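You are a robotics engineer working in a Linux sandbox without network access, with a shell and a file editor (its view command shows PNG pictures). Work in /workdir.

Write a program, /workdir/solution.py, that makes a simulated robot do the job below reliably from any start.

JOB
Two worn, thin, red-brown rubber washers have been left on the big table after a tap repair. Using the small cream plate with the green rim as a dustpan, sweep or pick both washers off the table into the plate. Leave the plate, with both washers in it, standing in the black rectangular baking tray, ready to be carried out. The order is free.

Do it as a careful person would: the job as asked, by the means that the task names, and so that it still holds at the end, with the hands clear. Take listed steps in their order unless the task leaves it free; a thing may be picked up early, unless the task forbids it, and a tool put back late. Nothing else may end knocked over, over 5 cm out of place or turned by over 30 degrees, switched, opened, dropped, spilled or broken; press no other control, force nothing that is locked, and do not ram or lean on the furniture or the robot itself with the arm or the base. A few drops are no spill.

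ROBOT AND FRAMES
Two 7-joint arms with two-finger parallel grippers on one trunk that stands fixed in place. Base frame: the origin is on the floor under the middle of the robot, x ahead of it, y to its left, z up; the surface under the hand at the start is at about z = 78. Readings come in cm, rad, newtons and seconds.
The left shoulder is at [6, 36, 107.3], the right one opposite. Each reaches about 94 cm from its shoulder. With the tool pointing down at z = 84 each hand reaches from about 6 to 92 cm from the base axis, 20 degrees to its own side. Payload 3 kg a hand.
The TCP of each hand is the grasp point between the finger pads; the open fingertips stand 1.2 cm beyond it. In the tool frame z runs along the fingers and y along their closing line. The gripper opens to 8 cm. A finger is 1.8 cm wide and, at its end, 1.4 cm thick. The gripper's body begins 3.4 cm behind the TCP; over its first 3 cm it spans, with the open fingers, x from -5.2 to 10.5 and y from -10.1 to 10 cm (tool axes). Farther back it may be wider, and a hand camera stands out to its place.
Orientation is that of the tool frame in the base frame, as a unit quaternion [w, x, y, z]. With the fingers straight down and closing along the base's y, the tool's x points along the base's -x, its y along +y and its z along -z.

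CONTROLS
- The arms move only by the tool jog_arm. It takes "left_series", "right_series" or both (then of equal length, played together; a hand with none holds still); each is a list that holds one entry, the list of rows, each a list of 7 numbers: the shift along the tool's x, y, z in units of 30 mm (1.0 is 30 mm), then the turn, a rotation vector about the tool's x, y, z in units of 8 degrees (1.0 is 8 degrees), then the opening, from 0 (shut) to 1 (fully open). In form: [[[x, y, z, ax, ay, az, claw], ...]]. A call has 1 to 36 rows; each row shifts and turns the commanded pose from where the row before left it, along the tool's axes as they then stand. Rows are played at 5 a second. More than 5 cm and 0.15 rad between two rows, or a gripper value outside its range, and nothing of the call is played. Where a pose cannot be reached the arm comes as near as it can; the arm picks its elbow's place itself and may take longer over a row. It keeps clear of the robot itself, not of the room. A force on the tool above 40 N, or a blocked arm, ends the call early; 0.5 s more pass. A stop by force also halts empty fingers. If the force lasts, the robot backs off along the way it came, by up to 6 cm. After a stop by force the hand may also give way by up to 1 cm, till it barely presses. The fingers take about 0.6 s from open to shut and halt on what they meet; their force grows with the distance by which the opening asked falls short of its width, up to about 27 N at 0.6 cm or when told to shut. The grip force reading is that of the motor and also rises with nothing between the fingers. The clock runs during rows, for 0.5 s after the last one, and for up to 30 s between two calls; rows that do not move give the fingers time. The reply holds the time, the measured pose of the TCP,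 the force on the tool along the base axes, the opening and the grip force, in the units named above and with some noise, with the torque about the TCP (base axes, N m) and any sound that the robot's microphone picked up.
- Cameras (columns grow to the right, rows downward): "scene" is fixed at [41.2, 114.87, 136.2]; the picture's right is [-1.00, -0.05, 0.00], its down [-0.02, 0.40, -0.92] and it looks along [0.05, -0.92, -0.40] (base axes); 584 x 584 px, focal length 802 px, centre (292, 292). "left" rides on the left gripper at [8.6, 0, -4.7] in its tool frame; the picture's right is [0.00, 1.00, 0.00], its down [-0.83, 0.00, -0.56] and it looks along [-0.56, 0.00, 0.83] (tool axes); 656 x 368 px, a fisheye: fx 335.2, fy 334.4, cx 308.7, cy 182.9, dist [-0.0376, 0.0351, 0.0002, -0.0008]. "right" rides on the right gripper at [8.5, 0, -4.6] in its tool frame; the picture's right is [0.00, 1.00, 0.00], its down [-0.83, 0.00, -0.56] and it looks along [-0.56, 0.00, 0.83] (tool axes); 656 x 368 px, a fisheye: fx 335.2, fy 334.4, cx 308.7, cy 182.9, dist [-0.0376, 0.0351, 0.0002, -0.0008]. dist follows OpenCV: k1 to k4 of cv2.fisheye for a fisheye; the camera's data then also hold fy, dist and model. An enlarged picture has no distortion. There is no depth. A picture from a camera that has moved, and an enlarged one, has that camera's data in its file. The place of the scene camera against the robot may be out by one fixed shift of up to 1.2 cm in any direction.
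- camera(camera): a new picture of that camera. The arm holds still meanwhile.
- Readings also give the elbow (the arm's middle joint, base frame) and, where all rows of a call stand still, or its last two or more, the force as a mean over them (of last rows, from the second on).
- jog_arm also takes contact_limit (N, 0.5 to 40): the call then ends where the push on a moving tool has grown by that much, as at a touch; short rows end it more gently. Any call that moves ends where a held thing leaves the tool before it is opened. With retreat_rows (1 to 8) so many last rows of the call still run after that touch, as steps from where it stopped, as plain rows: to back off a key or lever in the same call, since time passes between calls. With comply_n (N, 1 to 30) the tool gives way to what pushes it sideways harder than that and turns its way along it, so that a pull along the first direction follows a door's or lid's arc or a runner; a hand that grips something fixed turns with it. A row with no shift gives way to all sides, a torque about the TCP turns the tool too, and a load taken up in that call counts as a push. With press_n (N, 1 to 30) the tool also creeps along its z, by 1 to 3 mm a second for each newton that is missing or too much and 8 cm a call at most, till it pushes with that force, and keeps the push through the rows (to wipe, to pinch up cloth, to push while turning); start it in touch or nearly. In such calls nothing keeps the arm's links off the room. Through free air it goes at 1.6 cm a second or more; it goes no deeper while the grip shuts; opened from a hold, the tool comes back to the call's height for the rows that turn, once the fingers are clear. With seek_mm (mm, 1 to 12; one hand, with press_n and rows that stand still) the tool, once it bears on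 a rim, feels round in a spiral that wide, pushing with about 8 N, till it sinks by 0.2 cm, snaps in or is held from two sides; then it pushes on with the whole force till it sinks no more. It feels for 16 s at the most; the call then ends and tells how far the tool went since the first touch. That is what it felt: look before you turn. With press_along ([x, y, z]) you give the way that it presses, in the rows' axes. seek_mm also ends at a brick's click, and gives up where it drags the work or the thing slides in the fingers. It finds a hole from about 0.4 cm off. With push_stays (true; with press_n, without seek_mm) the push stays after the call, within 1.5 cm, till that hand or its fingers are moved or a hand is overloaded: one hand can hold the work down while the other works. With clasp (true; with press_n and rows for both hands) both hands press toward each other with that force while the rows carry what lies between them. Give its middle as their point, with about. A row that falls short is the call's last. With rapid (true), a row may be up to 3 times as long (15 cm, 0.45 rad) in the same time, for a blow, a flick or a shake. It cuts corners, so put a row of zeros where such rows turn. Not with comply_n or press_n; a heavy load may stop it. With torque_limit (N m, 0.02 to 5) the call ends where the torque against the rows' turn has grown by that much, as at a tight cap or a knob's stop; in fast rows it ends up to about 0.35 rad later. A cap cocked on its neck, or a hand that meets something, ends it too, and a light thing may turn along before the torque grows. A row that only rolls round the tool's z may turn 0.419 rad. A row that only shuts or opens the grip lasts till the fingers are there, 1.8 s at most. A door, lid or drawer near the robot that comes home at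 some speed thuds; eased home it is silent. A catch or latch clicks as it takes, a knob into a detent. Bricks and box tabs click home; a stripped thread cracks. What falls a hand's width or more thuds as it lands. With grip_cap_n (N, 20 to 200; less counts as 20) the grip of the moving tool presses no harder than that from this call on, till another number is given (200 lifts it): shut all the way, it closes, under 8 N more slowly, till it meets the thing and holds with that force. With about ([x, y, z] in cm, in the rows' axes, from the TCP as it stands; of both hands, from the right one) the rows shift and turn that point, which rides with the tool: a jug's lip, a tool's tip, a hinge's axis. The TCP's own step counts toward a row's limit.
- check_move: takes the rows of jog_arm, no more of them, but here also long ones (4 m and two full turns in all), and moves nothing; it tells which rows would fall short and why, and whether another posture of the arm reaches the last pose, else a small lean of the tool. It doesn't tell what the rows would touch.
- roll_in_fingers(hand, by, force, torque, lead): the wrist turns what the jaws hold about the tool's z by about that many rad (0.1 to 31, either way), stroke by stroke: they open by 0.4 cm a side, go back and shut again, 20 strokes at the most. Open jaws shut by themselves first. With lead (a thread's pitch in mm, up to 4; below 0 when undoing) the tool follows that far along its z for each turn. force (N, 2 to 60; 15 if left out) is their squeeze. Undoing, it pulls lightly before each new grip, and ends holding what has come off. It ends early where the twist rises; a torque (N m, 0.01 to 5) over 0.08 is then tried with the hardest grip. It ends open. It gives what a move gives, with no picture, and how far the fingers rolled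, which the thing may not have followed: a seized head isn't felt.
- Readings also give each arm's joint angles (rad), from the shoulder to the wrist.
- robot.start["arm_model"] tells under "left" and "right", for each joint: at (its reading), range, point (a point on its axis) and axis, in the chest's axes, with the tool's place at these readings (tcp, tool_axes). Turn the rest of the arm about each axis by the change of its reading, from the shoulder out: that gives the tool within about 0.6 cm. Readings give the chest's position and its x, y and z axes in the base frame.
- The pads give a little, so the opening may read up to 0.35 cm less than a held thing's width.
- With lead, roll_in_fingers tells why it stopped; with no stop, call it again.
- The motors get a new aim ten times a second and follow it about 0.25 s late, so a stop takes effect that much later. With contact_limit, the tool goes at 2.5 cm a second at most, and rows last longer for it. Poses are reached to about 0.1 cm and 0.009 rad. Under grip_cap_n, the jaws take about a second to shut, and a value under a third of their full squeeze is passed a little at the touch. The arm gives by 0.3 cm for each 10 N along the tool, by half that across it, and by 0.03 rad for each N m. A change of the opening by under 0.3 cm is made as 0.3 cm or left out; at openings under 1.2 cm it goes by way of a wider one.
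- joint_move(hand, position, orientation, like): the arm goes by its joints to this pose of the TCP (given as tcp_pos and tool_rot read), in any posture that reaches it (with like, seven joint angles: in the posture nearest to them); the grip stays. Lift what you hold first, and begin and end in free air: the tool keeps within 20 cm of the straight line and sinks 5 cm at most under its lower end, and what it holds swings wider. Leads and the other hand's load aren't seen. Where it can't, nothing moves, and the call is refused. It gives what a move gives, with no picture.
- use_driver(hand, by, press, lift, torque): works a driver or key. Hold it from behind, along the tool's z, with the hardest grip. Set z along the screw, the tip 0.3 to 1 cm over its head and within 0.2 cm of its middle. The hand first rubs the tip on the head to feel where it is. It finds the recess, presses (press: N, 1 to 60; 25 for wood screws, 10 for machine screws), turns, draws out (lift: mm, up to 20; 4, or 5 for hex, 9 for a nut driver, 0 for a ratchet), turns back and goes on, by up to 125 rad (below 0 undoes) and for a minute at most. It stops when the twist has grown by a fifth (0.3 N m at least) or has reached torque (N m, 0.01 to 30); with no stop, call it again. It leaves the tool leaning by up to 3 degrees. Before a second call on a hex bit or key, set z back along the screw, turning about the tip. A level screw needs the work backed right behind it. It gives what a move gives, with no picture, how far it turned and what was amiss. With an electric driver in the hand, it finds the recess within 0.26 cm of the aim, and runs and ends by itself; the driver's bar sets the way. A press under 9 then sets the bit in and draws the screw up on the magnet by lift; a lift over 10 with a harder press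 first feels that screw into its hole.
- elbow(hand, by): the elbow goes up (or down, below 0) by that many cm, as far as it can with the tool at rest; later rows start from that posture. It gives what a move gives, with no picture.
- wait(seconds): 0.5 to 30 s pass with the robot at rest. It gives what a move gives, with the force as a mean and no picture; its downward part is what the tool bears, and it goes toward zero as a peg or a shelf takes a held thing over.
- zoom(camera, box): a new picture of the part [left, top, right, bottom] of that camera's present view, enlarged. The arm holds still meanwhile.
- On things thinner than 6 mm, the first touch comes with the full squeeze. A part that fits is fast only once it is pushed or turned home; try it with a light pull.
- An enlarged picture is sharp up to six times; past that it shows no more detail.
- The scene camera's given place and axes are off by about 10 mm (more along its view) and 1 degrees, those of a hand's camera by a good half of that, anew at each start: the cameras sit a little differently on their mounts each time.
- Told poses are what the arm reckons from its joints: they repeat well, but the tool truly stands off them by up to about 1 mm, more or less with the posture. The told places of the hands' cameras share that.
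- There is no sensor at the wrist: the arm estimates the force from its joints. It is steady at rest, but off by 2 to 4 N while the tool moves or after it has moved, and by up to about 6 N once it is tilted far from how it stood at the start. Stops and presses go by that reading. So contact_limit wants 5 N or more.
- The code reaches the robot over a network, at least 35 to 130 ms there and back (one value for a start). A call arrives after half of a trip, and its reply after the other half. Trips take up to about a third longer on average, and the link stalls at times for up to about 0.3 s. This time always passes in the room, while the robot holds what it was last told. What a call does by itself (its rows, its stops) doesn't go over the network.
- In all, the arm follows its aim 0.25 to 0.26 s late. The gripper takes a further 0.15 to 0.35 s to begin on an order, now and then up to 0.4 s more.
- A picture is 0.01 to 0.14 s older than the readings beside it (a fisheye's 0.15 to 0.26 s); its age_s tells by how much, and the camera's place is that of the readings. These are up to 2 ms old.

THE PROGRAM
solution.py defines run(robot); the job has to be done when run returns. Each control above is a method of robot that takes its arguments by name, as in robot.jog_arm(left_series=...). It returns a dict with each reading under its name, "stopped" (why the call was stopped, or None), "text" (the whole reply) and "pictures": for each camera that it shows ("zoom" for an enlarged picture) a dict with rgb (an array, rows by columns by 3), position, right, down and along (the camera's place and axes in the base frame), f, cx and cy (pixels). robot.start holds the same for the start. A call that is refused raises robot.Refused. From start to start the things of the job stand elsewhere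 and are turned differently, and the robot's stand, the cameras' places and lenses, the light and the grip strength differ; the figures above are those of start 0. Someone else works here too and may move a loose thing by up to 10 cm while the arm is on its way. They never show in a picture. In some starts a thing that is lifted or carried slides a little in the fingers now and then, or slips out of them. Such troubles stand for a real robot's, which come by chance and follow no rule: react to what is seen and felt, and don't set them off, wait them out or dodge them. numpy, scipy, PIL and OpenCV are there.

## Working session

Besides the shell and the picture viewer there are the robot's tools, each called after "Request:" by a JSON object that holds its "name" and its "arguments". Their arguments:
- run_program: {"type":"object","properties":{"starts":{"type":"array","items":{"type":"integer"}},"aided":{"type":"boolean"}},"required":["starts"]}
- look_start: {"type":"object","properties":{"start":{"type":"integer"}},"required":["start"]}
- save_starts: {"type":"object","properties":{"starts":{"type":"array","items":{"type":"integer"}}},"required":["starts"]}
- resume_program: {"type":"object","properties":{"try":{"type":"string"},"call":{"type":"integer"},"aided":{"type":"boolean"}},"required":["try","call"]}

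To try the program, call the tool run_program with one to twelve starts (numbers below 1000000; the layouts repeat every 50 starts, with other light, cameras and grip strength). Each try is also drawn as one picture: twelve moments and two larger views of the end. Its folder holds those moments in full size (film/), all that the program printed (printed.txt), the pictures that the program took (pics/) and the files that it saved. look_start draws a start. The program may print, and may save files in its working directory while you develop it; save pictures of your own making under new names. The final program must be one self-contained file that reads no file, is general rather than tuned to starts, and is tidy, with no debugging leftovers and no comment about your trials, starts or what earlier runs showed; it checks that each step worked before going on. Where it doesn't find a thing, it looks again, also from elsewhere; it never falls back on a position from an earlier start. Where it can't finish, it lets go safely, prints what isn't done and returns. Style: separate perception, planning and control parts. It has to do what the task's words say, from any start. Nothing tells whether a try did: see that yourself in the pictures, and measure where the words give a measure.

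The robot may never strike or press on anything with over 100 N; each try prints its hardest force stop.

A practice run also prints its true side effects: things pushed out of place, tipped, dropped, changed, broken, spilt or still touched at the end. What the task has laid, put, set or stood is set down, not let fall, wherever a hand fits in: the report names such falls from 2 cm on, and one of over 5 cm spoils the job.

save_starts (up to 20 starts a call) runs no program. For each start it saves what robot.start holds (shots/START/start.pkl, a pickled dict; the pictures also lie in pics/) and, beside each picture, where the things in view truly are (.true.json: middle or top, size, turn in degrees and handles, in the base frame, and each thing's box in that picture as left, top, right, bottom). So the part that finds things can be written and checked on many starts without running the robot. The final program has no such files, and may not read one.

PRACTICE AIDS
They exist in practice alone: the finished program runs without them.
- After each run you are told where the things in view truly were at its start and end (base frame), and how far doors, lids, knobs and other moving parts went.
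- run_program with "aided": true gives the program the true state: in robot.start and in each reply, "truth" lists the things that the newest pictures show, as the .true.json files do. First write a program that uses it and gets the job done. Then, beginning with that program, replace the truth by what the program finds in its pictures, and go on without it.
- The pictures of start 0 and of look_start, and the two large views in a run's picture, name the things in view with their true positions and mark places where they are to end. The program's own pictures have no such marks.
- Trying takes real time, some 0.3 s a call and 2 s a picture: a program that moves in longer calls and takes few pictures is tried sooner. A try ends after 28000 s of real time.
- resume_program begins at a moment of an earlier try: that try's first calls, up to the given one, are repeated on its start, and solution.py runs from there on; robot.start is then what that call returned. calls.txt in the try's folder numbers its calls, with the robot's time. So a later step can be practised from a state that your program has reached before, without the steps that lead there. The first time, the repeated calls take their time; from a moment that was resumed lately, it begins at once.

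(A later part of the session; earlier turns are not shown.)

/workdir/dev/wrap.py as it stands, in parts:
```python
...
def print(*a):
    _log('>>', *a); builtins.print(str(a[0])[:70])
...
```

View /workdir/runs/051_start321/film.png

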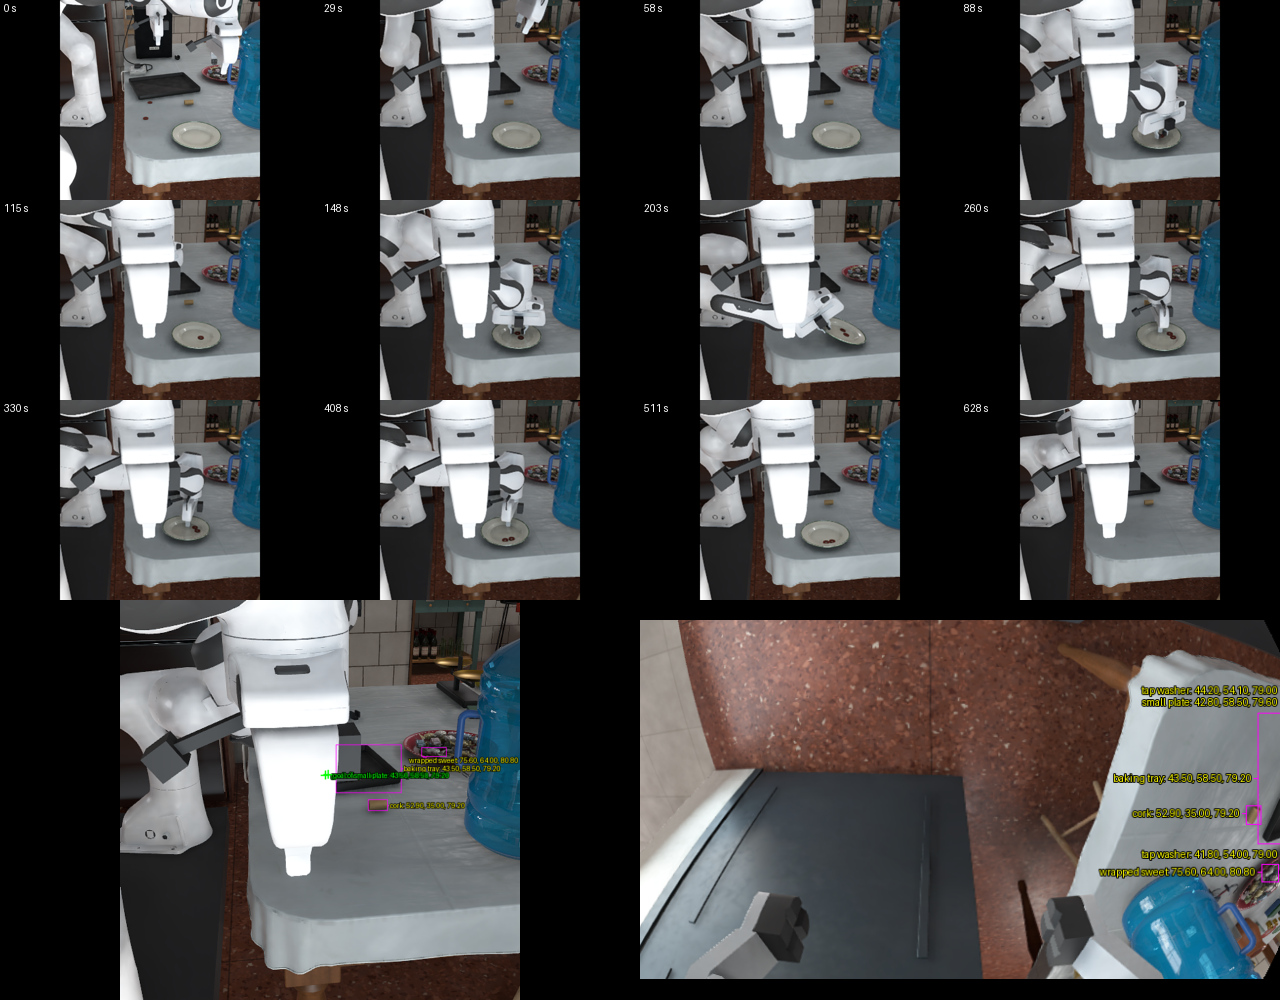

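```bash
cd /workdir; ls runs/051_start321/pics/*left*.png | tail -3; python - <<'E'
import glob
from PIL import Image
rs=sorted(glob.glob('runs/051_*'))
W,H=437,245
im=Image.new('RGB',(W*3,H*4))
for i,r in enumerate(rs):
    f=sorted(glob.glob(r+'/pics/*left*.png'))[-1]; print(i,f)
    im.paste(Image.open(f).convert('RGB').resize((W,H)),((i%3)*W,(i//3)*H))
im.save('dev/last_views_051.png')
E
```

```text
runs/051_start321/pics/381_left.png
runs/051_start321/pics/391_left.png
runs/051_start321/pics/394_left.png
0 runs/051_start248/pics/201_left.png
1 runs/051_start249/pics/205_left.png
2 runs/051_start250/pics/202_left.png
3 runs/051_start251/pics/232_left.png
4 runs/051_start252/pics/197_left.png
5 runs/051_start271/pics/285_left.png
6 runs/051_start273/pics/209_left.png
7 runs/051_start274/pics/203_left.png
8 runs/051_start297/pics/200_left.png
9 runs/051_start321/pics/394_left.png
10 runs/051_start323/pics/209_left.png
11 runs/051_start324/pics/246_left.png
```

View /workdir/dev/last_views_051.png

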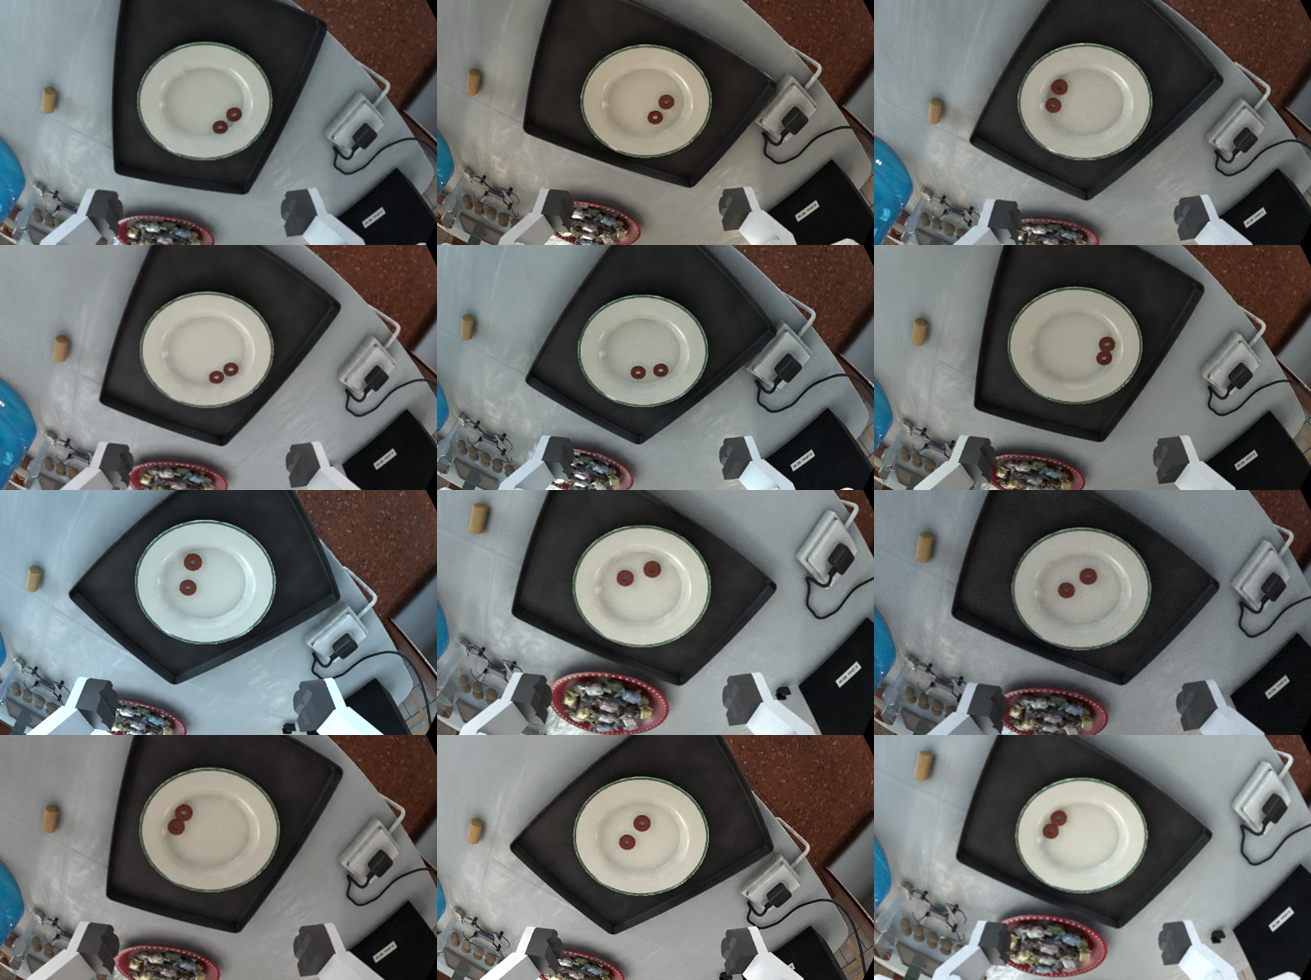

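```bash
cd /workdir; ls runs/050_start236; echo; for n in $(ls runs | grep -E '^[0-9]{3}_' | cut -c1-3 | sort -u); do rs=$(ls -d runs/${n}_*); c=$(echo "$rs" | wc -l); d=0; for r in $rs; do grep -q '^Done' $r/printed.txt 2>/dev/null && d=$((d+1)); done; f=$(echo "$rs" | head -1); echo "$n n=$c done=$d starts=$(echo "$rs" | sed 's/.*start//' | sort -n | tr '\n' ',') | $(head -1 $f/calls.txt 2>/dev/null | cut -c1-90)"; done
```

```text
calls.txt
film
film.png
pics
printed.txt
solution.py

003 n=1 done=0 starts=5, | 1 3.0 s jog_arm
004 n=1 done=0 starts=5, | 1 3.6 s jog_arm
005 n=1 done=0 starts=5, | 1 3.2 s jog_arm
006 n=1 done=0 starts=5, | 1 3.0 s jog_arm
007 n=2 done=0 starts=5,24, | 1 5.5 s jog_arm
008 n=2 done=0 starts=5,24, | 1 5.5 s jog_arm
009 n=8 done=0 starts=0,1,2,3,8,10,21,23, | 1 3.2 s jog_arm
010 n=2 done=0 starts=0,3, | 1 3.2 s jog_arm
011 n=2 done=0 starts=0,3, | 1 1.4 s jog_arm
012 n=2 done=0 starts=0,3, | 1 3.2 s jog_arm
013 n=3 done=0 starts=0,3,23, | 1 3.2 s jog_arm
014 n=2 done=1 starts=0,5, | 1 3.2 s jog_arm
015 n=8 done=6 starts=0,1,2,3,8,10,21,24, | 1 3.2 s jog_arm
016 n=1 done=0 starts=24, | 1 5.5 s jog_arm
017 n=12 done=12 starts=0,4,5,6,7,8,9,10,11,21,23,24, | 1 3.2 s jog_arm
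018 n=6 done=6 starts=1,2,3,12,13,14, | 1 3.8 s jog_arm
019 n=8 done=8 starts=2,12,15,16,17,18,19,20, | 1 4.4 s jog_arm
020 n=6 done=6 starts=22,25,26,27,28,29, | 1 4.2 s jog_arm
021 n=6 done=6 starts=58,60,66,71,73,74, | 1 3.2 s jog_arm
022 n=4 done=4 starts=50,63,68,79, | 1 3.4 s jog_arm
023 n=10 done=10 starts=15,25,51,52,53,54,55,56,57,63, | 1 4.4 s jog_arm
024 n=10 done=10 starts=59,61,62,64,65,67,69,70,72,75, | 1 3.8 s jog_arm
025 n=6 done=5 starts=76,77,78,100,101,102, | 1 3.1 s jog_arm
026 n=6 done=6 starts=78,103,104,105,106,107, | 1 4.0 s jog_arm
027 n=10 done=10 starts=30,31,32,33,34,35,36,37,38,39, | 1 4.0 s jog_arm
028 n=10 done=9 starts=40,41,42,43,44,45,46,47,48,49, | 1 4.8 s jog_arm
029 n=1 done=0 starts=47, | 1 5.6 s jog_arm
030 n=1 done=0 starts=47, | 1 5.6 s jog_arm
031 n=5 done=4 starts=47,97,121,123,124, | 1 5.6 s jog_arm
032 n=1 done=0 starts=47, | 1 5.6 s jog_arm
033 n=6 done=6 starts=47,74,97,121,123,124, | 1 5.6 s jog_arm
034 n=2 done=0 starts=47,121, | 1 5.6 s jog_arm
035 n=3 done=0 starts=47,121,123, | 1 5.6 s jog_arm
036 n=8 done=6 starts=8,10,47,71,97,121,123,124, | 1 4.2 s jog_arm
037 n=1 done=0 starts=47, | 1 5.6 s jog_arm
038 n=7 done=0 starts=8,47,71,97,121,123,124, | 
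039 n=7 done=7 starts=8,47,71,97,121,123,124, | 1 5.6 s jog_arm
040 n=1 done=1 starts=8, | 1 3.2 s jog_arm
041 n=12 done=12 starts=200,201,202,203,204,205,206,207,208,209,210,211, | 1 3.4 s jog_arm
042 n=12 done=12 starts=212,213,214,215,216,217,218,219,220,221,222,223, | 1 3.6 s jog_arm
043 n=1 done=0 starts=223, | 1 5.8 s jog_arm
044 n=1 done=0 starts=223, | 1 5.8 s jog_arm
045 n=1 done=0 starts=221, | 1 5.6 s jog_arm
046 n=1 done=0 starts=221, | 1 5.6 s jog_arm
047 n=1 done=0 starts=221, | 1 5.6 s jog_arm
048 n=12 done=11 starts=224,225,226,227,228,229,230,231,232,233,234,235, | 1 5.8 s jog_arm
049 n=1 done=1 starts=224, | 1 5.8 s jog_arm
050 n=12 done=12 starts=236,237,238,239,240,241,242,243,244,245,246,247, | 1 4.0 s jog_arm
051 n=12 done=12 starts=248,249,250,251,252,271,273,274,297,321,323,324, | 1 3.8 s jog_arm
```

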